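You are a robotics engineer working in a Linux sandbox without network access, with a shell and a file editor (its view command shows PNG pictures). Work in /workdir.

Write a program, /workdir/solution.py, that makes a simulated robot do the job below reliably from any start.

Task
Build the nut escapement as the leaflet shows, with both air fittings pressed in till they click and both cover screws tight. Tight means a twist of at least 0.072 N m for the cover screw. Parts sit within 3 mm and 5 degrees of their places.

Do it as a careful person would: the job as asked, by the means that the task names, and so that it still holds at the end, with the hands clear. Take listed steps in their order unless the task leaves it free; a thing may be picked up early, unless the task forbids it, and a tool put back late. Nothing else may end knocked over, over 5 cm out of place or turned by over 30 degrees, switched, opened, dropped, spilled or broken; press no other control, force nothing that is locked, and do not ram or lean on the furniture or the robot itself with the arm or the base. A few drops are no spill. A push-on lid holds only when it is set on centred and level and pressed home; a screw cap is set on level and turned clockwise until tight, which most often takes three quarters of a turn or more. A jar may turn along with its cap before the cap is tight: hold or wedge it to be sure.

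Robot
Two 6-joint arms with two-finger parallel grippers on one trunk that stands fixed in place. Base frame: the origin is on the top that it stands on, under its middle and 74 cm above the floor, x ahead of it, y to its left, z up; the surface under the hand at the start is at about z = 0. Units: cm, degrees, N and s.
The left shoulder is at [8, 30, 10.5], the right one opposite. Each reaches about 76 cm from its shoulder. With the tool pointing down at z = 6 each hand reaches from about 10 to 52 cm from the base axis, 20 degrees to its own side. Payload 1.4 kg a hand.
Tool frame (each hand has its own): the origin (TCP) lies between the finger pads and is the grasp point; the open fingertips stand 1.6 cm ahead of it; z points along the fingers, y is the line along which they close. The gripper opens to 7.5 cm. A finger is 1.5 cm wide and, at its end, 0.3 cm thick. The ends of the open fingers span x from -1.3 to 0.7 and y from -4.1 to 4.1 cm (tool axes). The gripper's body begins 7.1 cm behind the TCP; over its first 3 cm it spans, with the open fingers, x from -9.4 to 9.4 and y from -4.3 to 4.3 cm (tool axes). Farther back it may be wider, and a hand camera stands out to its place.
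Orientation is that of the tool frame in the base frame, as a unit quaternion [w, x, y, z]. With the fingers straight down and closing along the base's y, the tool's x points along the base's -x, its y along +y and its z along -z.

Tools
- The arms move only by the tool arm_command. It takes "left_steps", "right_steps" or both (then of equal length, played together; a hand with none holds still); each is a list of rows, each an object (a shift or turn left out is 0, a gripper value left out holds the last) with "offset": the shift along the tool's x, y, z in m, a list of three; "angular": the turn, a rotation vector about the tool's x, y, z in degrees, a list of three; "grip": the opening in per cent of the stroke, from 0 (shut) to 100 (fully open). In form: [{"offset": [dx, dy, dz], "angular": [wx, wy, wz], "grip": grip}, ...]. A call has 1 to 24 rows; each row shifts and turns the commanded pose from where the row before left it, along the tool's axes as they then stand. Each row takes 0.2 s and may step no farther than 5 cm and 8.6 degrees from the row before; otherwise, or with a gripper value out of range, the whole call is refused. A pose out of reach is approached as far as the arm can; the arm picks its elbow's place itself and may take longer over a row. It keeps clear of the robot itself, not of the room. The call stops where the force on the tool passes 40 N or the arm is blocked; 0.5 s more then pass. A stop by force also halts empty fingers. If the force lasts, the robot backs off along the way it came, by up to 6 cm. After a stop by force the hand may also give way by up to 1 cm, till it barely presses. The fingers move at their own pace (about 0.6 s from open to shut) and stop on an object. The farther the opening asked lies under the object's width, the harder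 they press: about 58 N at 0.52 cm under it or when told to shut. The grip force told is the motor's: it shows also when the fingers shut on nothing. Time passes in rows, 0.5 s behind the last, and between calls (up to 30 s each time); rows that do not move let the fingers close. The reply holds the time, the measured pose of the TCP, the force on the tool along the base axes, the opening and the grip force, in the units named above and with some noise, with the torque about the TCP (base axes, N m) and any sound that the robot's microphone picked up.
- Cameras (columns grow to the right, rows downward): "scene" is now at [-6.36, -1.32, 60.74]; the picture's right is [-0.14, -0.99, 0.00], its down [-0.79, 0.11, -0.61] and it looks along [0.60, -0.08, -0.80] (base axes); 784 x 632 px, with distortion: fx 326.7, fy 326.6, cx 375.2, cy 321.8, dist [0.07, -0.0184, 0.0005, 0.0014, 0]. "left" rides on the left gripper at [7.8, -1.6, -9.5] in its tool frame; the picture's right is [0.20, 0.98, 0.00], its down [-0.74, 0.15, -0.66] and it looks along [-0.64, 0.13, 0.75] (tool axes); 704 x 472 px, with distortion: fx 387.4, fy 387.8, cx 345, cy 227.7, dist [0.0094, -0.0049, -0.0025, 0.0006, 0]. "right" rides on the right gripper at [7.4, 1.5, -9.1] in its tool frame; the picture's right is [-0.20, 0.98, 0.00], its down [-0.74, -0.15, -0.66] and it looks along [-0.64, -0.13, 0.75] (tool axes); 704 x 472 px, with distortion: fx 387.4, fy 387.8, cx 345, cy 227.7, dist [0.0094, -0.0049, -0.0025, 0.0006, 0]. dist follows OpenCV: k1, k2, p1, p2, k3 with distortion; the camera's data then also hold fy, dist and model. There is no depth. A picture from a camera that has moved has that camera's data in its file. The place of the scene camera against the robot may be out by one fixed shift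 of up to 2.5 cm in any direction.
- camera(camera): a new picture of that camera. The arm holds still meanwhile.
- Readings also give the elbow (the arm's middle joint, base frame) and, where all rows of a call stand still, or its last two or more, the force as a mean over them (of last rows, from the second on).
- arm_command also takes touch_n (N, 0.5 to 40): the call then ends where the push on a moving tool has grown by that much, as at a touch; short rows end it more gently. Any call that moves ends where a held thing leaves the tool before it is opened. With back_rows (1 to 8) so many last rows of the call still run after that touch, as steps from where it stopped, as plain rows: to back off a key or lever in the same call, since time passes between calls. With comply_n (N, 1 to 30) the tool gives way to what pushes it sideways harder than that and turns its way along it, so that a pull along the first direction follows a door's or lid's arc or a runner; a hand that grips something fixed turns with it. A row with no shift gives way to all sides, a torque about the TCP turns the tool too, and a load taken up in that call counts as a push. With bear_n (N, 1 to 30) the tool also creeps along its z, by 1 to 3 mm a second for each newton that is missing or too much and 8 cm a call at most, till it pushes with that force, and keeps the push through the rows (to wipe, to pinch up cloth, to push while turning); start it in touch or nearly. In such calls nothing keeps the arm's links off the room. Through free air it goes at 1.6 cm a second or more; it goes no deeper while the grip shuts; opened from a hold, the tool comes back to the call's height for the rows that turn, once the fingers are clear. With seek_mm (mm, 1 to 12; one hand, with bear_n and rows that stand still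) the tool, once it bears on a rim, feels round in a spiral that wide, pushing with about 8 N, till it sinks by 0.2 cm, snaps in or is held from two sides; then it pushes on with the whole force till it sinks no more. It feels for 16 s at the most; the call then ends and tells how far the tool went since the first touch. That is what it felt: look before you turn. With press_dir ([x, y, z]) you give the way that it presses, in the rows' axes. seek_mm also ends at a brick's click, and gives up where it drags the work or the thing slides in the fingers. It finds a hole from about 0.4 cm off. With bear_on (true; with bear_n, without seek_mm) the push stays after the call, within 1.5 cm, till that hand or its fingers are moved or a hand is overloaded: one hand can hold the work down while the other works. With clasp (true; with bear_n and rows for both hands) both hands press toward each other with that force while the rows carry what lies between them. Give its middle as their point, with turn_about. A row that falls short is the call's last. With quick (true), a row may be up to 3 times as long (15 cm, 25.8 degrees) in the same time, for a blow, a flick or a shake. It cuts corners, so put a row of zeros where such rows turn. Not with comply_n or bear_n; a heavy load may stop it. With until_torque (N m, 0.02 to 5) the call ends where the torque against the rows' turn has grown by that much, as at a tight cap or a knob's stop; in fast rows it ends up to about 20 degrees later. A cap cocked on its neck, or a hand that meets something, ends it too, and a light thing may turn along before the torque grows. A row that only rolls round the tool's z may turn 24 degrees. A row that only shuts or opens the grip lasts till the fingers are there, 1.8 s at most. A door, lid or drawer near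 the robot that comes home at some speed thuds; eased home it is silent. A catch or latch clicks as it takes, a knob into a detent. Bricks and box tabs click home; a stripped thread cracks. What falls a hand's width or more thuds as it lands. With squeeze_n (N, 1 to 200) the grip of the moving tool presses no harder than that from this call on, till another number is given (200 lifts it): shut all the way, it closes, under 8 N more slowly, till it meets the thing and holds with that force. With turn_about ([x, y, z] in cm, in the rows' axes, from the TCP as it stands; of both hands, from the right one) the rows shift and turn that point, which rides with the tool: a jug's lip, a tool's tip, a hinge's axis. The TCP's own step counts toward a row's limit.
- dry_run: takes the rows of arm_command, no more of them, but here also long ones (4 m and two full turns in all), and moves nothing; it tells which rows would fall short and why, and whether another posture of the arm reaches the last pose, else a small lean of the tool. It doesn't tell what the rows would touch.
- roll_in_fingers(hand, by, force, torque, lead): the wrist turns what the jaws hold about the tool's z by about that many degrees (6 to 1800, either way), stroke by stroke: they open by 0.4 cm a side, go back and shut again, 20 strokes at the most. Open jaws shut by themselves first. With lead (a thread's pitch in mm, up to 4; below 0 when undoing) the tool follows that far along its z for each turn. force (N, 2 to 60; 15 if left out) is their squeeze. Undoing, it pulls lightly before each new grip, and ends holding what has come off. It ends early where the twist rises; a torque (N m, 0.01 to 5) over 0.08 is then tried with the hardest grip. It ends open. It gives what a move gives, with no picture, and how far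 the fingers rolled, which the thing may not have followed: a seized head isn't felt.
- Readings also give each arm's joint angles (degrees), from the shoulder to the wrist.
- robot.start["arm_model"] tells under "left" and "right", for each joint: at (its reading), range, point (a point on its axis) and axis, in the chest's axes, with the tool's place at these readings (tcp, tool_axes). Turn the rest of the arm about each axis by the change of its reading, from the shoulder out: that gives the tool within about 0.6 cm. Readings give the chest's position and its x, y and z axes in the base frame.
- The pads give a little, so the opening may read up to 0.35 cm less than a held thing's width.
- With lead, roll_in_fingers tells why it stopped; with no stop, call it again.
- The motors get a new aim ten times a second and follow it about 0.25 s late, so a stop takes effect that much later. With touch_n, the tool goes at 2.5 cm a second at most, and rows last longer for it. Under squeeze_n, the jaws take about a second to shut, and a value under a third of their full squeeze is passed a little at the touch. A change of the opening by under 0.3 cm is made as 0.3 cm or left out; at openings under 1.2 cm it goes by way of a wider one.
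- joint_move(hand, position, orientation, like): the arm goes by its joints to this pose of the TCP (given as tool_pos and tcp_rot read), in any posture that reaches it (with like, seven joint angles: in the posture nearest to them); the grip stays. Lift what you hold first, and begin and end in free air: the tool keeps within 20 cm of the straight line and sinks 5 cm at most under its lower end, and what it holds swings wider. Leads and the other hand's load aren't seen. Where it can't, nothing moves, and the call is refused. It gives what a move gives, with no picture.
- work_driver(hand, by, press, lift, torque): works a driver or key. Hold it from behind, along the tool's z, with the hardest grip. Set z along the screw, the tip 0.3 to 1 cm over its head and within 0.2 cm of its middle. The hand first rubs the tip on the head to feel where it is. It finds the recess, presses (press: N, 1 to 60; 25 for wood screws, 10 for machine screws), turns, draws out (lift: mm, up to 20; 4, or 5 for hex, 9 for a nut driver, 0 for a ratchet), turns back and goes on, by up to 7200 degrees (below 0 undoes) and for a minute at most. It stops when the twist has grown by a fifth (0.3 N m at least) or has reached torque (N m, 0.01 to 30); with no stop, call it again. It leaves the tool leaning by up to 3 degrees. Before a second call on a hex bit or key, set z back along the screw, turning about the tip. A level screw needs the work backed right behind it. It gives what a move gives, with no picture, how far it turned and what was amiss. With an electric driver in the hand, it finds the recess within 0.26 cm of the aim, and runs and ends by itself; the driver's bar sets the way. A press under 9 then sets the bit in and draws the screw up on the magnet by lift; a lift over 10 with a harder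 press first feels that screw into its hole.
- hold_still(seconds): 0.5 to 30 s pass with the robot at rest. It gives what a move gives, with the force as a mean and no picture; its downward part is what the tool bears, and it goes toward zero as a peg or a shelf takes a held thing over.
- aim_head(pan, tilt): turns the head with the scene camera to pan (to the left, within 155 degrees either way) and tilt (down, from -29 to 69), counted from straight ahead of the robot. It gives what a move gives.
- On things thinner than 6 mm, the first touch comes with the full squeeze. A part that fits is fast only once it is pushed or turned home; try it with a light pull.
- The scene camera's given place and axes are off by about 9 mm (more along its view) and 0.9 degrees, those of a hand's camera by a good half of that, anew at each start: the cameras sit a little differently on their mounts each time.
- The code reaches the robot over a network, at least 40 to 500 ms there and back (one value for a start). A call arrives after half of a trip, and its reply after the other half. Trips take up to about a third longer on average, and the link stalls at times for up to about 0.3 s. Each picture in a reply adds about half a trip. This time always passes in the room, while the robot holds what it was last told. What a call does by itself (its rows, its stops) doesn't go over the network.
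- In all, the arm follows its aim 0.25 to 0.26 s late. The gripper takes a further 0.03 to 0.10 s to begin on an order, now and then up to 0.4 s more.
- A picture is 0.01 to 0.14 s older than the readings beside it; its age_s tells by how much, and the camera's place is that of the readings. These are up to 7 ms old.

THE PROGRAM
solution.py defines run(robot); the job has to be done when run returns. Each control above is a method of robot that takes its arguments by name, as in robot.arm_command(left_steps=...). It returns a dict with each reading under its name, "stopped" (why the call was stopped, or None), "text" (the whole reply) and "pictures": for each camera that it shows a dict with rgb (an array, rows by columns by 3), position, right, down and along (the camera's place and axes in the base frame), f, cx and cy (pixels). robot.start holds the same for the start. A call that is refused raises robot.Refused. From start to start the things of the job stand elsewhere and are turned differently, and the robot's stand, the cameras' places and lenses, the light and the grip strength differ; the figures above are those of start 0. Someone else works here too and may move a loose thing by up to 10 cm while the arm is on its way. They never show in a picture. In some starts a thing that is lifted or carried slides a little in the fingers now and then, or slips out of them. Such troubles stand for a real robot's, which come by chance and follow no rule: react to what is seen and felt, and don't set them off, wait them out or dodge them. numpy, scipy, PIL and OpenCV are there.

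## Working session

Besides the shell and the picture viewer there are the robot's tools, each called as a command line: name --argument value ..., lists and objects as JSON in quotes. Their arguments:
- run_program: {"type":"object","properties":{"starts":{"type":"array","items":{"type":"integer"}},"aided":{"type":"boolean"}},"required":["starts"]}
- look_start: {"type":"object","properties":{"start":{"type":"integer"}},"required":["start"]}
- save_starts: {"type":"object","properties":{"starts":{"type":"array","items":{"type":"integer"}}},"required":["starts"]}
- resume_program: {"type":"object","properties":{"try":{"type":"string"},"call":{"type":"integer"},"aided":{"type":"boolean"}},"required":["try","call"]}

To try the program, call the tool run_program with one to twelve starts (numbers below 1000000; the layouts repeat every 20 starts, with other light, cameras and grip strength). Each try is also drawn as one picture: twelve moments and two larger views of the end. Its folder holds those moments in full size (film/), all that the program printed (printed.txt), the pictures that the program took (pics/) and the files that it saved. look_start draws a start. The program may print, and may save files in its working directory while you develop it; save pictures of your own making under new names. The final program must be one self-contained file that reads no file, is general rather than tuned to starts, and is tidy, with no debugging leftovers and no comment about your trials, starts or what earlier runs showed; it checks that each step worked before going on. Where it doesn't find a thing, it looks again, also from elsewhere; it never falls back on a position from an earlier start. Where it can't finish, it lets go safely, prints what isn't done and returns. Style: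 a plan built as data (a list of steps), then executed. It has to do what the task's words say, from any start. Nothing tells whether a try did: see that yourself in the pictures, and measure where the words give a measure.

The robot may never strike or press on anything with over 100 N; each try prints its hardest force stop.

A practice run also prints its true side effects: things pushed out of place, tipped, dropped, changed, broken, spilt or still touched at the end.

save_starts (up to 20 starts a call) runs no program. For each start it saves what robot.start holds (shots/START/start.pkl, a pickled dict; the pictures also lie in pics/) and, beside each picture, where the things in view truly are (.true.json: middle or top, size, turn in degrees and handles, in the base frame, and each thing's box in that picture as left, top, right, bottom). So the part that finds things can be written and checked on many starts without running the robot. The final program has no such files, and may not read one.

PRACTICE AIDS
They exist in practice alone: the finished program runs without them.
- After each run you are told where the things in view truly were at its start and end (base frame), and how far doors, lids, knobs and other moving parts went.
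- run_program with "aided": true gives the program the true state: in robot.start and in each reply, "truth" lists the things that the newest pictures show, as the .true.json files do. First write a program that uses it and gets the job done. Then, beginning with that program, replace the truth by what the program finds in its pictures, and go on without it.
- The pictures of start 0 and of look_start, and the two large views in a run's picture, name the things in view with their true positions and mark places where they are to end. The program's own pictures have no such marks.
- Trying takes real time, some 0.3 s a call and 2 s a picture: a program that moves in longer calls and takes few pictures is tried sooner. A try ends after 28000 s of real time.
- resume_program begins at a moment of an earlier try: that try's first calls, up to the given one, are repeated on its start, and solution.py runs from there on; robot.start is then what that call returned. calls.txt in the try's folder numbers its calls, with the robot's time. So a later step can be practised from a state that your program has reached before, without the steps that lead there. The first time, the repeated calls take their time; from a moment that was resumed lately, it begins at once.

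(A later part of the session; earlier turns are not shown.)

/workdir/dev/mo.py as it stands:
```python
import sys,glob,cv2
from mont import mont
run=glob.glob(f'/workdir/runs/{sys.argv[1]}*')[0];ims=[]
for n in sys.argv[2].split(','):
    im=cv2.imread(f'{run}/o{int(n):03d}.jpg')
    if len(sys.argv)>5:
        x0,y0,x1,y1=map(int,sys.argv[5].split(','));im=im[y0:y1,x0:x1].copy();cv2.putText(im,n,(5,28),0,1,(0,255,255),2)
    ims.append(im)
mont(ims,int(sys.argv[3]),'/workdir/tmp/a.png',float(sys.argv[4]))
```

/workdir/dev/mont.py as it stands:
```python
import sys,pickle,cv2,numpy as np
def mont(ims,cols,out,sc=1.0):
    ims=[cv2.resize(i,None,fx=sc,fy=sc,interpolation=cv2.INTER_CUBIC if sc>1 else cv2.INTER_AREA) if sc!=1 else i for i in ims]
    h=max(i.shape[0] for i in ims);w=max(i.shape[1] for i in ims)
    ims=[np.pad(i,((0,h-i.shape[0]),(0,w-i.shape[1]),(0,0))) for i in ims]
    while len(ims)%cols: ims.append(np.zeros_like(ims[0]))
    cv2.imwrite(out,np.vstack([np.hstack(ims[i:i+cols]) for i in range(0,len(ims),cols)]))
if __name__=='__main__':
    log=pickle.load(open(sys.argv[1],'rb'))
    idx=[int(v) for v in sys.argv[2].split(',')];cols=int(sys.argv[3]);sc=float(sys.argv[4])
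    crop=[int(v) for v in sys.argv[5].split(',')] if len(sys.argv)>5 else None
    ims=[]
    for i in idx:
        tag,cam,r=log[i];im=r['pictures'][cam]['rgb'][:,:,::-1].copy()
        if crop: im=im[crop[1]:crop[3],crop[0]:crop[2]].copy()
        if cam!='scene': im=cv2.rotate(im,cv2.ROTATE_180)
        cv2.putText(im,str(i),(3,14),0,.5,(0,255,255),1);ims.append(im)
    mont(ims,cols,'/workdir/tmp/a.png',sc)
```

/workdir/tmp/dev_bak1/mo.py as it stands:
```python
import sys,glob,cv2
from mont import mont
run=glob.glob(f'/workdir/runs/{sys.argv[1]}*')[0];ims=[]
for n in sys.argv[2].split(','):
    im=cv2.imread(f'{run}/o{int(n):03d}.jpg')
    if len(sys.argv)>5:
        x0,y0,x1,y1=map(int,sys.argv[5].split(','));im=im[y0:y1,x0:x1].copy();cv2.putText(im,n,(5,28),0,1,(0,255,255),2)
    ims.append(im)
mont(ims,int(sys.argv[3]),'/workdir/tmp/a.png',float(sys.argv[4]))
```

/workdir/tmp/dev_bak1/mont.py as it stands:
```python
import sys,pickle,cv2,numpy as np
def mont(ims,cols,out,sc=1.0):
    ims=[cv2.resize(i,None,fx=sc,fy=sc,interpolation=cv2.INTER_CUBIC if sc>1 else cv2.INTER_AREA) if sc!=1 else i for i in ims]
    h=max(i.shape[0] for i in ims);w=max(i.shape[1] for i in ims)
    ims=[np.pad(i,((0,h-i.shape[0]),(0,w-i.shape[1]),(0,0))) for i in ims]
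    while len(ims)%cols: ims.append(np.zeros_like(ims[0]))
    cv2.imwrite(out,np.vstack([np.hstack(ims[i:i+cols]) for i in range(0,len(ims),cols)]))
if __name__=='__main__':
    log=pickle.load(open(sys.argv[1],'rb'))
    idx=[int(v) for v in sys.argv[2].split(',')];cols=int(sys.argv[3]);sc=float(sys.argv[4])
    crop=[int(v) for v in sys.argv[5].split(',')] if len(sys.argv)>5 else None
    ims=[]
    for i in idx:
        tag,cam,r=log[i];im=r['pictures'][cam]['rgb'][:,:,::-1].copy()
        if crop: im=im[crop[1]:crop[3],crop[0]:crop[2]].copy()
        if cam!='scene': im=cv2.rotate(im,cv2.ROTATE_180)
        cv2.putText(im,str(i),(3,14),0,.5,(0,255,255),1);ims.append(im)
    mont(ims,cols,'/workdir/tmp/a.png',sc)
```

run_program --starts '[40,42,44,47,50,51,52,53,55,56,57,59]' --aided true

```text
start 40: the program ran to its end; ended at 1058 s after 553 calls; force stops 0; side effects: none; picture: runs/025_start40/film.png
truly, at the start (base frame, cm): brass wear plate middle [17.9, 16.2, 1.6], turned -98.0 degrees; track rail middle [24.3, 15.3, 1.7], turned -98.0 degrees; track rail middle [28.9, 14.7, 1.7], turned -98.0 degrees; amber cover middle [42.0, 30.3, 0.9], turned -54.0 degrees; white shuttle middle [19.1, 2.0, 1.4], turned 161.0 degrees; red guide middle [23.4, -27.8, 0.9], turned 132.0 degrees; orange sensor middle [44.5, -17.3, 2.6], turned -162.0 degrees; air fitting middle [21.3, -20.1, 0.6], turned 36.0 degrees; air fitting middle [53.6, -32.5, 0.6], turned -136.0 degrees; cover screw middle [45.5, -25.2, 2.4], turned -88.0 degrees; cover screw middle [45.6, -29.6, 2.4], turned -88.0 degrees; fitting stand middle [38.0, -31.5, 1.2], turned -90.0 degrees; screw holder middle [45.6, -27.4, 1.3], turned -88.0 degrees; cover rest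 middle [38.3, 21.3, 0.6], turned -100.0 degrees; plate rest middle [22.4, 15.6, 0.6], turned -98.0 degrees; escapement base middle [32.8, -7.8, 2.2], turned -90.0 degrees
truly, at the end (base frame, cm): brass wear plate middle [29.5, -5.0, 2.2], turned -90.0 degrees; track rail middle [27.8, -5.0, 3.1], turned -90.0 degrees; amber cover middle [29.5, -5.0, 4.5], turned -90.0 degrees; white shuttle middle [30.8, -12.3, 3.2], turned -90.0 degrees; red guide middle [30.3, -14.6, 2.7], turned 90.0 degrees; air cylinder middle [36.1, -12.3, 3.2], turned -90.0 degrees; orange sensor middle [44.5, -17.3, 2.6], turned -162.0 degrees; air fitting middle [36.2, -12.3, 5.2], turned 90.0 degrees; air fitting middle [38.8, -12.3, 5.2], turned -64.0 degrees; fitting stand middle [38.0, -31.5, 1.2], turned -90.0 degrees; screw holder middle [45.6, -27.4, 1.3], turned -88.0 degrees; plate rest middle [22.4, 15.6, 0.6], turned -98.0 degrees; cover rest middle [38.3, 21.3, 0.6], turned -100.0 degrees; escapement base middle [32.7, -7.8, 2.2], turned -90.0 degrees
Setback: no grasp fits the first screw where it lies.
Setback: no grasp fits the first screw where it lies.
Setback: no grasp fits the first screw where it lies.
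Setback: no grasp fits the first screw where it lies.
Setback: the fingers missed the first screw.
Not done: first screw, second screw, sensor.
fitted 9 pics 89 cpu 94

start 42: the program ran to its end; ended at 1975 s after 908 calls; force stops 0; side effects: none; picture: runs/025_start42/film.png
truly, at the start (base frame, cm): brass wear plate middle [25.2, 20.4, 1.6], turned -89.0 degrees; track rail middle [31.7, 20.6, 1.7], turned -89.0 degrees; track rail middle [36.3, 20.6, 1.7], turned -89.0 degrees; amber cover middle [44.0, 14.9, 1.8], turned -92.0 degrees; white shuttle middle [33.2, -40.2, 1.4], turned -141.0 degrees; red guide middle [12.4, -21.4, 0.9], turned -47.0 degrees; air cylinder middle [15.7, 1.8, 1.4], turned 81.0 degrees; orange sensor middle [26.7, -21.3, 2.6], turned 105.0 degrees; air fitting middle [17.4, -28.6, 0.6], turned -117.0 degrees; air fitting middle [19.0, -18.8, 0.6], turned -5.0 degrees; cover screw middle [47.4, -23.0, 2.4], turned -101.0 degrees; cover screw middle [46.6, -27.3, 2.4], turned -101.0 degrees; fitting stand middle [38.0, -26.5, 1.2], turned -90.0 degrees; screw holder middle [47.0, -25.2, 1.3], turned -101.0 degrees; cover rest middle [46.4, 20.1, 0.6], turned -97.0 degrees; plate rest middle [29.7, 20.5, 0.6], turned -89.0 degrees
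truly, at the end (base frame, cm): brass wear plate middle [29.5, 0.0, 2.2], turned -90.0 degrees; track rail middle [27.9, 0.0, 3.1], turned -90.0 degrees; amber cover middle [29.5, -0.1, 4.5], turned -90.0 degrees; white shuttle middle [30.8, -7.3, 3.2], turned -89.0 degrees; red guide middle [30.3, -9.6, 2.7], turned 90.0 degrees; air cylinder middle [36.1, -7.2, 3.2], turned -90.0 degrees; orange sensor middle [26.7, -21.3, 2.6], turned 105.0 degrees; air fitting middle [36.2, -7.2, 5.2], turned 35.0 degrees; air fitting middle [38.8, -7.2, 5.2], turned 45.0 degrees; cover screw middle [47.6, -23.0, 2.4], turned -96.0 degrees; cover screw middle [27.9, 0.0, 2.8], turned -105.0 degrees; fitting stand middle [38.0, -26.5, 1.2], turned -90.0 degrees; plate rest middle [29.7, 20.5, 0.6], turned -89.0 degrees; screw holder middle [47.3, -25.2, 1.3], turned -96.0 degrees; cover rest middle [46.4, 20.1, 0.6], turned -97.0 degrees
Setback: the first fitting slipped out of the fingers.
Setback: no grasp fits the first fitting where it lies.
Setback: the first fitting doesn't stay put.
Setback: no grasp fits the second screw where it lies.
Setback: no grasp fits the second screw where it lies.
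Setback: the second screw has moved.
Setback: the second screw has moved.
Setback: the fingers missed the second screw.
Not done: second screw, sensor.
fitted 10 pics 141 cpu 266

start 44: the program ran to its end; ended at 1872 s after 877 calls; force stops 0; side effects: none; picture: runs/025_start44/film.png
truly, at the start (base frame, cm): brass wear plate middle [21.6, 37.4, 1.6], turned -121.0 degrees; track rail middle [27.1, 34.0, 1.7], turned -121.0 degrees; track rail middle [31.1, 31.6, 1.7], turned -121.0 degrees; amber cover middle [51.3, 41.4, 0.9], turned -172.0 degrees; white shuttle middle [17.9, -11.9, 1.4], turned -147.0 degrees; red guide middle [17.9, 2.2, 0.9], turned -156.0 degrees; air cylinder middle [35.5, -27.6, 1.4], turned 104.0 degrees; orange sensor middle [29.2, -4.7, 2.6], turned 155.0 degrees; air fitting middle [34.1, -5.3, 0.6], turned -75.0 degrees; air fitting middle [28.4, -27.5, 0.6], turned -142.0 degrees; cover screw middle [45.9, -8.5, 2.4], turned -77.0 degrees; cover screw middle [46.9, -12.8, 2.4], turned -77.0 degrees; cover rest middle [44.5, 34.6, 0.6], turned -96.0 degrees; bench screwdriver middle [47.2, 17.8, 1.5], turned -86.0 degrees; plate rest middle [25.4, 35.0, 0.6], turned -121.0 degrees; fitting stand middle [37.6, -12.7, 1.2], turned -86.0 degrees
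truly, at the end (base frame, cm): brass wear plate middle [29.5, 15.0, 2.2], turned 90.0 degrees; track rail middle [31.1, 15.0, 3.1], turned 90.0 degrees; track rail middle [27.8, 15.0, 3.1], turned 90.0 degrees; amber cover middle [29.5, 15.0, 4.5], turned -90.0 degrees; white shuttle middle [30.8, 7.7, 3.2], turned -89.0 degrees; red guide middle [30.3, 5.4, 2.7], turned -90.0 degrees; air cylinder middle [36.1, 7.8, 3.2], turned -90.0 degrees; orange sensor middle [29.2, -4.7, 2.6], turned 155.0 degrees; air fitting middle [36.2, 7.8, 5.2], turned 44.0 degrees; air fitting middle [38.8, 7.8, 5.2], turned -30.0 degrees; cover screw middle [27.9, 15.0, 2.8], turned -161.0 degrees; plate rest middle [25.4, 35.0, 0.6], turned -121.0 degrees; cover rest middle [44.5, 34.6, 0.6], turned -96.0 degrees; escapement base middle [32.8, 12.2, 2.2], turned -90.0 degrees; fitting stand middle [37.8, -12.7, 1.2], turned -88.0 degrees; bench screwdriver middle [47.2, 17.8, 1.5], turned -86.0 degrees
Setback: no grasp fits the second screw where it lies.
Setback: no grasp fits the second screw where it lies.
Setback: no grasp fits the second screw where it lies.
Setback: no grasp fits the second screw where it lies.
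Setback: no grasp fits the second screw where it lies.
Not done: second screw, sensor.
fitted 10 pics 126 cpu 124

start 47: the program ran to its end; ended at 618 s after 435 calls; force stops 5, the hardest at 43 N; side effects: none; picture: runs/025_start47/film.png
truly, at the start (base frame, cm): brass wear plate middle [20.5, 20.9, 1.6], turned -62.0 degrees; track rail middle [26.3, 24.0, 1.7], turned -62.0 degrees; track rail middle [30.3, 26.2, 1.7], turned -62.0 degrees; amber cover middle [46.6, 25.8, 1.8], turned -86.0 degrees; white shuttle middle [30.9, -26.8, 1.4], turned 5.0 degrees; red guide middle [19.1, -19.8, 0.9], turned 115.0 degrees; air cylinder middle [30.8, -41.8, 1.4], turned -34.0 degrees; orange sensor middle [26.3, -17.7, 2.6], turned -139.0 degrees; air fitting middle [51.3, -31.4, 0.6], turned 15.0 degrees; air fitting middle [23.8, -25.4, 0.6], turned -168.0 degrees; cover screw middle [48.0, -25.8, 2.4], turned -87.0 degrees; fitting stand middle [38.0, -26.5, 1.2], turned -90.0 degrees; cover rest middle [42.8, 21.5, 0.6], turned -90.0 degrees; screw holder middle [47.9, -23.6, 1.3], turned -87.0 degrees; plate rest middle [24.5, 23.1, 0.6], turned -62.0 degrees; bench screwdriver middle [48.9, -5.5, 1.5], turned -111.0 degrees
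truly, at the end (base frame, cm): brass wear plate middle [29.5, 0.0, 2.2], turned -90.0 degrees; track rail middle [31.1, 0.0, 3.1], turned -90.0 degrees; track rail middle [27.8, 0.0, 3.1], turned -90.0 degrees; amber cover middle [46.6, 25.8, 1.8], turned -86.0 degrees; white shuttle middle [30.8, -7.3, 3.2], turned -88.0 degrees; red guide middle [30.3, -9.6, 2.7], turned 90.0 degrees; air cylinder middle [36.1, -7.3, 3.2], turned -91.0 degrees; orange sensor middle [26.3, -17.7, 2.6], turned -139.0 degrees; air fitting middle [36.2, -7.3, 5.2], turned 36.0 degrees; air fitting middle [21.6, -15.1, 0.6], turned 176.0 degrees; cover screw middle [47.8, -21.4, 2.4], turned -87.0 degrees; cover screw middle [48.0, -25.8, 2.4], turned -87.0 degrees; plate rest middle [24.5, 23.1, 0.6], turned -62.0 degrees; fitting stand middle [38.0, -26.5, 1.2], turned -90.0 degrees; cover rest middle [42.8, 21.5, 0.6], turned -90.0 degrees; screw holder middle [47.9, -23.6, 1.3], turned -87.0 degrees
Setback: the shuttle doesn't sit in its place.
Setback: the left arm was stopped.
Setback: the left arm was stopped.
Setback: the left arm was stopped.
Setback: the left arm was stopped.
Setback: the left arm was stopped.
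Not done: second fitting, cover, first screw, second screw, sensor.
fitted 7 pics 67 cpu 61

start 50: the program ran to its end; ended at 358 s after 185 calls; force stops 0; side effects: none; picture: runs/025_start50/film.png
truly, at the start (base frame, cm): brass wear plate middle [16.4, 23.6, 1.6], turned -67.0 degrees; track rail middle [22.4, 26.1, 1.7], turned -67.0 degrees; track rail middle [26.6, 27.9, 1.7], turned -67.0 degrees; amber cover middle [47.1, 31.4, 2.1], turned -75.0 degrees; white shuttle middle [19.2, -15.1, 1.4], turned 60.0 degrees; red guide middle [18.0, 3.1, 0.9], turned 74.0 degrees; air cylinder middle [21.2, -25.9, 1.4], turned -86.0 degrees; orange sensor middle [36.1, -32.5, 2.6], turned 88.0 degrees; air fitting middle [17.7, 9.3, 0.6], turned 133.0 degrees; air fitting middle [31.3, -27.0, 0.6], turned 120.0 degrees; cover screw middle [46.0, -22.7, 2.4], turned -108.0 degrees; cover screw middle [44.6, -26.9, 2.4], turned -108.0 degrees; screw holder middle [45.3, -24.8, 1.3], turned -108.0 degrees; fitting stand middle [38.0, -21.5, 1.2], turned -90.0 degrees; cover rest middle [48.1, 30.1, 0.6], turned -60.0 degrees; plate rest middle [20.5, 25.3, 0.6], turned -67.0 degrees
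truly, at the end (base frame, cm): brass wear plate middle [25.7, 5.3, 2.2], turned 83.0 degrees; track rail middle [22.4, 26.1, 1.7], turned -67.0 degrees; track rail middle [26.6, 27.9, 1.7], turned -67.0 degrees; amber cover middle [47.1, 31.4, 2.1], turned -75.0 degrees; white shuttle middle [19.2, -15.1, 1.4], turned 60.0 degrees; red guide middle [18.0, 3.1, 0.9], turned 74.0 degrees; air cylinder middle [21.2, -25.9, 1.4], turned -86.0 degrees; orange sensor middle [36.1, -32.5, 2.6], turned 88.0 degrees; air fitting middle [17.7, 9.3, 0.6], turned 133.0 degrees; air fitting middle [31.3, -27.0, 0.6], turned 120.0 degrees; cover screw middle [46.0, -22.7, 2.4], turned -108.0 degrees; cover screw middle [44.6, -26.9, 2.4], turned -108.0 degrees; plate rest middle [20.5, 25.3, 0.6], turned -67.0 degrees; fitting stand middle [38.0, -21.5, 1.2], turned -90.0 degrees; cover rest middle [48.1, 30.1, 0.6], turned -60.0 degrees; screw holder middle [45.3, -24.8, 1.3], turned -108.0 degrees
Setback: the plate doesn't sit in its place.
Setback: no grasp fits the plate where it lies.
Setback: no grasp fits the plate where it lies.
Setback: no grasp fits the plate where it lies.
Setback: no grasp fits the plate where it lies.
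Not done: plate, first rail, second rail, guide, shuttle, cylinder, first fitting, second fitting, cover, first screw, second screw, sensor.
fitted 0 pics 47 cpu 52

start 51: the program ran to its end; ended at 605 s after 315 calls; force stops 0; side effects: none; picture: runs/025_start51/film.png
truly, at the start (base frame, cm): brass wear plate middle [19.9, 39.9, 1.6], turned -125.0 degrees; track rail middle [25.2, 36.2, 1.7], turned -125.0 degrees; track rail middle [29.0, 33.5, 1.7], turned -125.0 degrees; amber cover middle [45.5, 42.2, 1.8], turned 179.0 degrees; white shuttle middle [12.8, 12.3, 1.4], turned 27.0 degrees; red guide middle [11.1, 3.8, 0.9], turned 176.0 degrees; air cylinder middle [42.7, -25.2, 1.4], turned -106.0 degrees; orange sensor middle [44.1, 1.9, 2.6], turned -76.0 degrees; air fitting middle [13.3, -9.2, 0.6], turned 66.0 degrees; air fitting middle [14.4, -21.8, 0.6], turned 114.0 degrees; cover screw middle [41.6, -9.0, 2.4], turned -110.0 degrees; cover screw middle [40.1, -13.1, 2.4], turned -110.0 degrees; bench screwdriver middle [43.5, 19.1, 1.5], turned -75.0 degrees; cover rest middle [43.4, 37.8, 0.6], turned -86.0 degrees; plate rest middle [23.6, 37.3, 0.6], turned -125.0 degrees; screw holder middle [40.9, -11.1, 1.3], turned -110.0 degrees
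truly, at the end (base frame, cm): brass wear plate middle [24.5, 15.0, 2.2], turned 90.0 degrees; track rail middle [22.8, 15.0, 3.1], turned 90.0 degrees; track rail middle [26.1, 15.0, 3.1], turned 90.0 degrees; amber cover middle [45.5, 42.2, 1.8], turned 179.0 degrees; white shuttle middle [25.8, 7.7, 3.2], turned -90.0 degrees; red guide middle [25.3, 5.4, 2.7], turned 90.0 degrees; air cylinder middle [40.9, 0.6, 1.5], turned 169.0 degrees; orange sensor middle [46.0, 4.9, 0.9], turned -27.0 degrees; air fitting middle [13.3, -9.2, 0.6], turned 66.0 degrees; air fitting middle [14.4, -21.8, 0.6], turned 114.0 degrees; cover screw middle [41.6, -9.0, 2.4], turned -110.0 degrees; cover screw middle [40.1, -13.1, 2.4], turned -110.0 degrees; plate rest middle [23.6, 37.3, 0.6], turned -125.0 degrees; cover rest middle [43.4, 37.8, 0.6], turned -86.0 degrees; bench screwdriver middle [43.5, 19.1, 1.5], turned -75.0 degrees; escapement base middle [27.7, 12.3, 2.2], turned -90.0 degrees
Setback: the cylinder slipped out of the fingers.
Setback: no grasp fits the cylinder where it lies.
Setback: no grasp fits the cylinder where it lies.
Setback: no grasp fits the cylinder where it lies.
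Setback: no grasp fits the cylinder where it lies.
Not done: cylinder, first fitting, second fitting, cover, first screw, second screw, sensor.
fitted 5 pics 56 cpu 127

start 52: the program ran to its end; ended at 1906 s after 1382 calls; force stops 0; side effects: none; picture: runs/025_start52/film.png
truly, at the start (base frame, cm): brass wear plate middle [14.0, 14.0, 1.6], turned -115.0 degrees; track rail middle [19.9, 11.3, 1.7], turned -115.0 degrees; track rail middle [24.1, 9.3, 1.7], turned -115.0 degrees; amber cover middle [39.3, 18.6, 1.7], turned 65.0 degrees; white shuttle middle [30.2, -47.9, 1.4], turned 175.0 degrees; red guide middle [16.6, -5.8, 0.9], turned -141.0 degrees; air cylinder middle [25.2, -30.4, 1.4], turned -113.0 degrees; orange sensor middle [48.5, -18.9, 2.6], turned -160.0 degrees; air fitting middle [53.5, -10.4, 0.6], turned 31.0 degrees; air fitting middle [35.0, -40.2, 0.6], turned 93.0 degrees; cover screw middle [49.0, -27.6, 2.4], turned -94.0 degrees; cover screw middle [48.6, -32.0, 2.4], turned -94.0 degrees; fitting stand middle [38.0, -31.5, 1.2], turned -90.0 degrees; screw holder middle [48.8, -29.8, 1.3], turned -94.0 degrees; cover rest middle [33.8, 13.4, 0.6], turned -100.0 degrees; escapement base middle [32.8, -7.8, 2.2], turned -90.0 degrees
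truly, at the end (base frame, cm): brass wear plate middle [29.5, -5.0, 2.2], turned -90.0 degrees; track rail middle [27.8, -5.0, 3.1], turned -90.0 degrees; amber cover middle [29.5, -5.0, 4.5], turned -90.0 degrees; white shuttle middle [30.8, -12.3, 3.2], turned -89.0 degrees; red guide middle [30.3, -14.6, 2.7], turned 90.0 degrees; air cylinder middle [36.1, -12.3, 3.2], turned -90.0 degrees; orange sensor middle [48.5, -18.9, 2.6], turned -160.0 degrees; air fitting middle [36.2, -12.3, 5.2], turned -46.0 degrees; air fitting middle [38.8, -12.3, 5.2], turned -27.0 degrees; cover screw middle [48.0, -27.2, 2.9], turned -92.0 degrees; fitting stand middle [38.0, -31.5, 1.2], turned -90.0 degrees; screw holder middle [48.9, -29.8, 1.3], turned -96.0 degrees; plate rest middle [18.1, 12.1, 0.6], turned -115.0 degrees; cover rest middle [33.8, 13.4, 0.6], turned -100.0 degrees; escapement base middle [32.8, -7.7, 2.2], turned -90.0 degrees
Setback: the first rail slipped out of the fingers.
Setback: the second fitting has moved.
Setback: the second screw doesn't go in.
Setback: the second screw doesn't go in.
Setback: the second screw doesn't go in.
Setback: the second screw doesn't go in.
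Setback: the second screw doesn't go in.
Not done: second screw, sensor.
fitted 10 pics 145 cpu 87

start 53: the program ran to its end; ended at 296 s after 128 calls; force stops 0; side effects: none; picture: runs/025_start53/film.png
truly, at the start (base frame, cm): brass wear plate middle [17.5, 47.0, 1.6], turned -95.0 degrees; track rail middle [24.0, 46.5, 1.7], turned -95.0 degrees; amber cover middle [48.4, 49.9, 1.7], turned -47.0 degrees; white shuttle middle [10.4, -0.2, 1.4], turned -166.0 degrees; red guide middle [18.7, -2.7, 0.9], turned 121.0 degrees; air cylinder middle [28.8, 2.9, 1.4], turned -137.0 degrees; orange sensor middle [26.6, -7.4, 2.6], turned -8.0 degrees; air fitting middle [21.1, -11.3, 0.6], turned 158.0 degrees; air fitting middle [35.5, 10.1, 0.6], turned -101.0 degrees; cover screw middle [47.9, 1.4, 2.4], turned -115.0 degrees; cover screw middle [46.0, -2.6, 2.4], turned -115.0 degrees; bench screwdriver middle [45.2, 19.7, 1.5], turned -89.0 degrees; escapement base middle [32.8, 22.2, 2.2], turned -90.0 degrees; cover rest middle [44.1, 46.3, 0.6], turned -111.0 degrees; leaflet middle [63.5, 16.9, 13.3], turned -94.0 degrees; plate rest middle [22.0, 46.7, 0.6], turned -95.0 degrees
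truly, at the end (base frame, cm): brass wear plate middle [29.5, 25.0, 2.2], turned 90.0 degrees; track rail middle [24.0, 46.5, 1.7], turned -95.0 degrees; track rail middle [28.5, 46.2, 1.7], turned -95.0 degrees; amber cover middle [48.4, 49.9, 1.7], turned -47.0 degrees; white shuttle middle [10.4, -0.2, 1.4], turned -166.0 degrees; red guide middle [18.7, -2.7, 0.9], turned 121.0 degrees; air cylinder middle [28.8, 2.9, 1.4], turned -137.0 degrees; orange sensor middle [26.6, -7.4, 2.6], turned -8.0 degrees; air fitting middle [21.1, -11.3, 0.6], turned 158.0 degrees; air fitting middle [35.5, 10.1, 0.6], turned -101.0 degrees; cover screw middle [47.9, 1.4, 2.4], turned -115.0 degrees; cover screw middle [46.0, -2.6, 2.4], turned -115.0 degrees; plate rest middle [22.0, 46.7, 0.6], turned -95.0 degrees; cover rest middle [44.1, 46.3, 0.6], turned -111.0 degrees; escapement base middle [32.7, 22.3, 2.2], turned -90.0 degrees; bench screwdriver middle [45.2, 19.7, 1.5], turned -89.0 degrees
Setback: no grasp fits the first rail where it lies.
Setback: no grasp fits the first rail where it lies.
Setback: no grasp fits the first rail where it lies.
Setback: no grasp fits the first rail where it lies.
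Setback: no grasp fits the first rail where it lies.
Not done: first rail, second rail, guide, shuttle, cylinder, first fitting, second fitting, cover, first screw, second screw, sensor.
fitted 1 pics 35 cpu 68

start 55: the program ran to its end; ended at 655 s after 410 calls; force stops 0; side effects: none; picture: runs/025_start55/film.png
truly, at the start (base frame, cm): brass wear plate middle [21.4, 22.1, 1.6], turned -53.0 degrees; track rail middle [26.6, 26.0, 1.7], turned -53.0 degrees; track rail middle [30.3, 28.8, 1.7], turned -53.0 degrees; amber cover middle [42.0, 25.1, 2.1], turned 86.0 degrees; white shuttle middle [18.9, 5.2, 1.4], turned 178.0 degrees; red guide middle [34.6, -35.7, 0.9], turned 31.0 degrees; air cylinder middle [52.7, -8.7, 1.4], turned 180.0 degrees; orange sensor middle [57.4, -26.0, 2.6], turned 7.0 degrees; air fitting middle [27.8, -24.1, 0.6], turned 102.0 degrees; air fitting middle [29.6, -16.2, 0.6], turned -137.0 degrees; cover screw middle [50.0, -19.6, 2.4], turned -90.0 degrees; cover screw middle [50.1, -24.0, 2.4], turned -90.0 degrees; cover rest middle [40.4, 22.8, 0.6], turned -113.0 degrees; fitting stand middle [38.0, -21.5, 1.2], turned -90.0 degrees; screw holder middle [50.0, -21.8, 1.3], turned -90.0 degrees; plate rest middle [25.0, 24.8, 0.6], turned -53.0 degrees
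truly, at the end (base frame, cm): brass wear plate middle [29.5, 5.0, 2.2], turned -90.0 degrees; track rail middle [31.2, 5.0, 3.1], turned -90.0 degrees; track rail middle [27.9, 5.0, 3.1], turned -90.0 degrees; amber cover middle [42.0, 25.1, 2.1], turned 86.0 degrees; white shuttle middle [30.8, -2.3, 3.2], turned -89.0 degrees; red guide middle [30.3, -4.6, 2.7], turned 90.0 degrees; air cylinder middle [36.1, -2.3, 3.2], turned -90.0 degrees; orange sensor middle [57.4, -26.0, 2.6], turned 7.0 degrees; air fitting middle [36.2, -2.3, 5.2], turned -58.0 degrees; air fitting middle [33.3, -11.8, 0.6], turned -99.0 degrees; cover screw middle [50.1, -24.0, 2.4], turned -90.0 degrees; plate rest middle [25.0, 24.8, 0.6], turned -53.0 degrees; cover rest middle [40.4, 22.8, 0.6], turned -113.0 degrees; fitting stand middle [38.0, -21.5, 1.2], turned -90.0 degrees; screw holder middle [50.0, -21.8, 1.3], turned -90.0 degrees
Setback: the fingers missed the second fitting.
Setback: the fingers missed the second fitting.
Setback: the second fitting has moved.
Setback: the second fitting has moved.
Setback: no grasp fits the second fitting where it lies.
Not done: second fitting, cover, first screw, second screw, sensor.
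fitted 7 pics 70 cpu 102

start 56: the program ran to its end; ended at 165 s after 93 calls; force stops 0; side effects: none; picture: runs/025_start56/film.png
truly, at the start (base frame, cm): brass wear plate middle [14.6, 23.5, 1.6], turned -89.0 degrees; track rail middle [21.0, 23.6, 1.7], turned -89.0 degrees; track rail middle [25.6, 23.7, 1.7], turned -89.0 degrees; amber cover middle [37.4, 33.0, 1.5], turned -57.0 degrees; white shuttle middle [35.4, -42.9, 1.4], turned -98.0 degrees; red guide middle [21.3, -19.8, 0.9], turned -135.0 degrees; air cylinder middle [22.7, -37.5, 1.4], turned 98.0 degrees; orange sensor middle [27.3, -18.3, 2.6], turned 169.0 degrees; air fitting middle [13.0, 2.3, 0.6], turned 162.0 degrees; air fitting middle [38.1, -13.8, 0.6], turned 36.0 degrees; cover screw middle [40.4, -23.5, 2.4], turned -84.0 degrees; cover screw middle [40.8, -27.9, 2.4], turned -84.0 degrees; screw holder middle [40.6, -25.7, 1.3], turned -84.0 degrees; cover rest middle [36.8, 23.4, 0.6], turned -62.0 degrees; fitting stand middle [33.0, -26.5, 1.2], turned -90.0 degrees; plate rest middle [19.0, 23.6, 0.6], turned -89.0 degrees
truly, at the end (base frame, cm): brass wear plate middle [14.6, 23.5, 1.6], turned -89.0 degrees; track rail middle [21.0, 23.6, 1.7], turned -89.0 degrees; track rail middle [25.6, 23.7, 1.7], turned -89.0 degrees; amber cover middle [37.4, 33.0, 1.5], turned -57.0 degrees; white shuttle middle [35.4, -42.9, 1.4], turned -98.0 degrees; red guide middle [21.3, -19.8, 0.9], turned -135.0 degrees; air cylinder middle [22.7, -37.5, 1.4], turned 98.0 degrees; orange sensor middle [27.3, -18.3, 2.6], turned 169.0 degrees; air fitting middle [13.0, 2.3, 0.6], turned 162.0 degrees; air fitting middle [38.1, -13.8, 0.6], turned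 36.0 degrees; cover screw middle [40.4, -23.5, 2.4], turned -84.0 degrees; cover screw middle [40.8, -27.9, 2.4], turned -84.0 degrees; plate rest middle [19.0, 23.6, 0.6], turned -89.0 degrees; fitting stand middle [33.0, -26.5, 1.2], turned -90.0 degrees; screw holder middle [40.6, -25.7, 1.3], turned -84.0 degrees; cover rest middle [36.8, 23.4, 0.6], turned -62.0 degrees
Setback: the plate doesn't stay put.
Setback: the plate doesn't stay put.
Setback: the plate doesn't stay put.
Setback: the plate doesn't stay put.
Setback: the plate doesn't stay put.
Not done: plate, first rail, second rail, guide, shuttle, cylinder, first fitting, second fitting, cover, first screw, second screw, sensor.
fitted 0 pics 20 cpu 69

start 57: the program ran to its end; ended at 927 s after 491 calls; force stops 0; side effects: none; picture: runs/025_start57/film.png
truly, at the start (base frame, cm): brass wear plate middle [21.4, 28.8, 1.6], turned -98.0 degrees; track rail middle [27.9, 27.9, 1.7], turned -98.0 degrees; track rail middle [32.4, 27.3, 1.7], turned -98.0 degrees; amber cover middle [50.1, 35.8, 1.6], turned -124.0 degrees; white shuttle middle [7.0, -12.1, 1.4], turned -17.0 degrees; red guide middle [49.6, -29.7, 0.9], turned -108.0 degrees; air cylinder middle [29.7, -29.0, 1.4], turned -137.0 degrees; orange sensor middle [31.3, -14.0, 2.6], turned -15.0 degrees; air fitting middle [28.9, -35.8, 0.6], turned 160.0 degrees; air fitting middle [16.8, -15.7, 0.6], turned -105.0 degrees; cover screw middle [46.5, -18.5, 2.4], turned -78.0 degrees; cover screw middle [47.4, -22.8, 2.4], turned -78.0 degrees; cover rest middle [45.6, 28.9, 0.6], turned -97.0 degrees; fitting stand middle [38.0, -21.5, 1.2], turned -90.0 degrees; screw holder middle [47.0, -20.7,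 1.3], turned -78.0 degrees; plate rest middle [25.9, 28.2, 0.6], turned -98.0 degrees
truly, at the end (base frame, cm): brass wear plate middle [29.5, 5.0, 2.2], turned 90.0 degrees; track rail middle [31.1, 5.0, 3.1], turned -90.0 degrees; track rail middle [27.8, 5.0, 3.1], turned 90.0 degrees; amber cover middle [50.1, 35.8, 1.6], turned -124.0 degrees; white shuttle middle [30.8, -2.2, 3.2], turned -90.0 degrees; red guide middle [30.3, -4.6, 2.7], turned -90.0 degrees; air cylinder middle [36.1, -2.2, 3.2], turned -90.0 degrees; orange sensor middle [31.3, -14.0, 2.6], turned -15.0 degrees; air fitting middle [28.2, -40.9, 0.6], turned 137.0 degrees; air fitting middle [36.2, -2.2, 5.2], turned 85.0 degrees; cover screw middle [46.5, -18.5, 2.4], turned -78.0 degrees; cover screw middle [47.4, -22.8, 2.4], turned -78.0 degrees; plate rest middle [25.9, 28.2, 0.6], turned -98.0 degrees; cover rest middle [45.6, 28.9, 0.6], turned -97.0 degrees; fitting stand middle [38.0, -21.5, 1.2], turned -90.0 degrees; screw holder middle [47.0, -20.7, 1.3], turned -78.0 degrees
Setback: no grasp fits the second fitting where it lies.
Setback: the fingers missed the second fitting.
Setback: the second fitting has moved.
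Setback: no grasp fits the second fitting where it lies.
Setback: no grasp fits the second fitting where it lies.
Not done: second fitting, cover, first screw, second screw, sensor.
fitted 7 pics 90 cpu 168

start 59: the program ran to its end; ended at 985 s after 525 calls; force stops 0; side effects: none; picture: runs/025_start59/film.png
truly, at the start (base frame, cm): brass wear plate middle [15.3, 22.1, 1.6], turned -82.0 degrees; track rail middle [21.7, 23.1, 1.7], turned -82.0 degrees; track rail middle [26.2, 23.7, 1.7], turned -82.0 degrees; amber cover middle [38.1, 26.8, 0.9], turned -103.0 degrees; white shuttle middle [17.1, -21.0, 1.4], turned -39.0 degrees; red guide middle [25.5, -20.2, 0.9], turned -115.0 degrees; air cylinder middle [37.6, -38.6, 1.4], turned 70.0 degrees; orange sensor middle [40.5, -31.9, 2.6], turned 18.0 degrees; air fitting middle [15.3, -29.8, 0.6], turned 162.0 degrees; air fitting middle [15.6, -6.4, 0.6], turned 106.0 degrees; cover screw middle [41.9, -19.5, 2.4], turned -94.0 degrees; cover screw middle [41.6, -23.9, 2.4], turned -94.0 degrees; fitting stand middle [33.0, -26.5, 1.2], turned -90.0 degrees; screw holder middle [41.8, -21.7, 1.3], turned -94.0 degrees; cover rest middle [43.2, 18.8, 0.6], turned -56.0 degrees; plate rest middle [19.7, 22.8, 0.6], turned -82.0 degrees
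truly, at the end (base frame, cm): brass wear plate middle [24.5, 0.0, 2.2], turned -90.0 degrees; track rail middle [26.2, 0.0, 3.1], turned -90.0 degrees; track rail middle [22.9, 0.0, 3.1], turned -90.0 degrees; amber cover middle [38.1, 26.8, 0.9], turned -103.0 degrees; white shuttle middle [25.8, -7.3, 3.2], turned -90.0 degrees; red guide middle [25.3, -9.6, 2.7], turned -90.0 degrees; air cylinder middle [31.1, -7.3, 3.2], turned -90.0 degrees; orange sensor middle [44.0, -47.7, 2.6], turned -92.0 degrees; air fitting middle [28.1, -35.2, 0.6], turned 111.0 degrees; air fitting middle [31.2, -7.3, 5.2], turned 136.0 degrees; cover screw middle [41.9, -19.5, 2.4], turned -94.0 degrees; cover screw middle [41.6, -23.9, 2.4], turned -94.0 degrees; fitting stand middle [33.0, -26.5, 1.2], turned -90.0 degrees; plate rest middle [19.7, 22.8, 0.6], turned -82.0 degrees; screw holder middle [41.8, -21.7, 1.3], turned -94.0 degrees; cover rest middle [43.2, 18.8, 0.6], turned -56.0 degrees
Setback: the second fitting doesn't stay put.
Setback: the second fitting has moved.
Setback: the second fitting has moved.
Setback: the second fitting has moved.
Setback: the second fitting has moved.
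Not done: second fitting, cover, first screw, second screw, sensor.
fitted 7 pics 91 cpu 157
```

```bash
cd /workdir/dev; grep -n "screw\|holder\|SETBACK" ../runs/025_start40/log.txt | sed 's/  */ /g; s/array//g' | cut -c1-150 | awk -F: '{$1="";print}' | head -50
```

```text
  61.3 #11 seen holder [ 44.43 -28.49 1.31] yaw 91 tilt 0 sup 0.93 in 0.87 out 0.98 vis 1.00 
  900.1 #69 plan first screw ('right', ([0. , 0. , 3.65]), 'tilt 10', ([ 1., 25., 89., 52., 1., -0.])) True None
  912.0 #70 seen holder [ 44.34 -28.69 1.27] yaw 90 tilt 0 sup 0.93 in 0.95 out 0.99 vis 1.00 
  912.0 #70 seen first screw [ 42.24 -31.11 1.13] yaw 5 tilt 92 sup 0.73 in 0.89 out 0.93 vis 0.60 loose
  912.0 #70 plan first screw None True None
  917.3 #71 seen holder [ 44.26 -28.66 1.29] yaw 90 tilt 0 sup 0.90 in 0.94 out 0.99 vis 0.90 
  917.3 #71 seen first screw [ 42.22 -31.18 0.81] yaw 6 tilt 92 sup 0.79 in 0.86 out 0.94 vis 0.52 loose
  917.3 #71 plan first screw None True None
  921.8 #72 seen holder [ 44.34 -28.68 1.3 ] yaw 90 tilt 0 sup 0.89 in 1.00 out 0.99 vis 0.90 
  921.8 #72 seen first screw [ 44.18 -32.41 3.21] yaw -87 tilt 94 sup 0.57 in 0.97 out 0.72 vis 0.95 loose
  921.8 #72 plan first screw ('right', ([0. , 0. , 3.65]), 'tilt 40', ([ -3., -3., 131., 7., -4., -5.])) True None
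  928.5 #73 seen holder [ 44.2 -28.59 1.31] yaw 90 tilt 0 sup 0.90 in 0.99 out 0.91 vis 0.53 
  928.5 #73 seen first screw [ 44.69 -30.78 2.93] yaw 93 tilt 110 sup 0.86 in 0.99 out 0.16 vis 0.69 loose
  928.5 #73 plan first screw None True None
  935.3 #74 seen holder [ 44.36 -28.69 1.28] yaw 90 tilt 0 sup 0.93 in 0.93 out 0.99 vis 0.98 
  935.3 #74 seen first screw [ 44.08 -33.19 1.24] yaw 89 tilt 85 sup 0.87 in 0.91 out 0.98 vis 0.58 loose
  935.3 #74 plan first screw None True None
  935.3 #74 SETBACK no grasp fits the first screw where it lies
  940.1 #74 plan first screw None True None
  943.9 #75 seen holder [ 44.35 -28.6 1.3 ] yaw 90 tilt 0 sup 0.90 in 0.94 out 0.99 vis 0.93 
  943.9 #75 seen first screw [ 42.15 -31.1 1.32] yaw 175 tilt 93 sup 0.72 in 0.91 out 0.88 vis 0.65 loose
  943.9 #75 plan first screw None True None
  949.9 #76 seen holder [ 44.4 -28.66 1.3 ] yaw 90 tilt 0 sup 0.89 in 0.99 out 0.99 vis 0.92 
  949.9 #76 seen first screw [ 44.25 -32.47 3.1 ] yaw -90 tilt 90 sup 0.55 in 0.97 out 0.73 vis 0.98 loose
  949.9 #76 plan first screw ('right', ([0. , 0. , 3.65]), 'tilt 42', ([-11., -0., 130., 8., -19., 0.])) True None
  956.7 #77 seen first screw [ 45.44 -30.76 2.7 ] yaw -91 tilt 87 sup 0.66 in 1.00 out 0.40 vis 0.91 loose
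  956.7 #77 plan first screw None True None
  962.5 #78 seen holder [ 44.32 -28.67 1.28] yaw 90 tilt 0 sup 0.91 in 0.92 out 0.99 vis 0.99 
  962.5 #78 seen first screw [ 44.06 -33.23 1.38] yaw 89 tilt 86 sup 0.83 in 0.93 out 0.99 vis 0.59 loose
  962.5 #78 plan first screw None True None
  962.5 #78 SETBACK no grasp fits the first screw where it lies
  967.4 #78 plan first screw None True None
  971.1 #79 seen holder [ 44.34 -28.6 1.3 ] yaw 90 tilt 0 sup 0.90 in 0.95 out 0.99 vis 0.93 
  971.1 #79 seen first screw [ 42.08 -31.07 1.42] yaw 3 tilt 87 sup 0.73 in 0.91 out 0.94 vis 0.67 loose
  971.1 #79 plan first screw None True None
  976.3 #80 seen holder [ 44.36 -28.63 1.3 ] yaw 90 tilt 0 sup 0.89 in 1.00 out 0.99 vis 0.89 
  976.3 #80 seen first screw [ 42.55 -31.46 2.38] yaw 3 tilt 0 sup 0.53 in 0.98 out 0.71 vis 0.52 
  976.3 #80 plan first screw ('right', ([0. , 0. , 3.65]), 'tilt 10', ([ 0., 21., 94., 50., 0., -3.])) True None
  983.8 #81 seen holder [ 44.34 -28.52 1.24] yaw 90 tilt 0 sup 0.91 in 0.95 out 0.99 vis 0.97 
  983.8 #81 seen first screw [ 42.35 -31.03 0.7 ] yaw 3 tilt 87 sup 0.77 in 0.86 out 0.98 vis 0.50 loose
  983.8 #81 plan first screw None True None
  989.9 #82 seen holder [ 44.28 -28.68 1.3 ] yaw 90 tilt 0 sup 0.90 in 0.96 out 0.99 vis 0.92 
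  989.9 #82 seen first screw [ 41.86 -32.33 3.05] yaw 2 tilt 95 sup 0.77 in 0.95 out 0.55 vis 1.00 loose
  989.9 #82 plan first screw ('right', ([0. , 0. , 3.65]), 'tilt 10', ([ -2., 21., 97., 59., -8., -95.])) False [ 40. -58.92 0.23]
  995.8 #83 seen holder [ 44.29 -28.67 1.29] yaw 90 tilt 0 sup 0.88 in 0.97 out 0.99 vis 0.82 
  995.8 #83 seen first screw [ 44.18 -33.19 0.93] yaw 87 tilt 85 sup 0.81 in 0.95 out 0.99 vis 0.51 loose
  995.8 #83 plan first screw None True None
  995.8 #83 SETBACK no grasp fits the first screw where it lies
 1000.5 #83 plan first screw None True None
 1005.0 #84 seen holder [ 44.28 -28.66 1.27] yaw 90 tilt 0 sup 0.91 in 0.94 out 0.99 vis 0.94 
```

```bash
cd /workdir/runs; for d in 025_*; do echo $d $(stat -c %y $d/o001.jpg $d/log.txt $d/film.png | cut -c12-19); done; cd ../dev; python3 mo.py 025_start40 70,71,72,73 2 0.55
```

```text
025_start40 17:01:47 17:35:32 00:00:00
025_start42 17:02:11 18:08:16 00:00:00
025_start44 17:01:45 18:10:17 00:00:00
025_start47 17:01:42 17:23:17 00:00:00
025_start50 17:01:45 17:12:47 00:00:00
025_start51 17:02:45 17:21:11 00:00:00
025_start52 17:02:39 18:19:25 00:00:00
025_start53 17:02:42 17:11:14 00:00:00
025_start55 17:02:12 17:23:46 00:00:00
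025_start56 17:02:45 17:07:53 00:00:00
025_start57 17:02:16 17:31:19 00:00:00
025_start59 17:02:19 17:32:37 00:00:00
```

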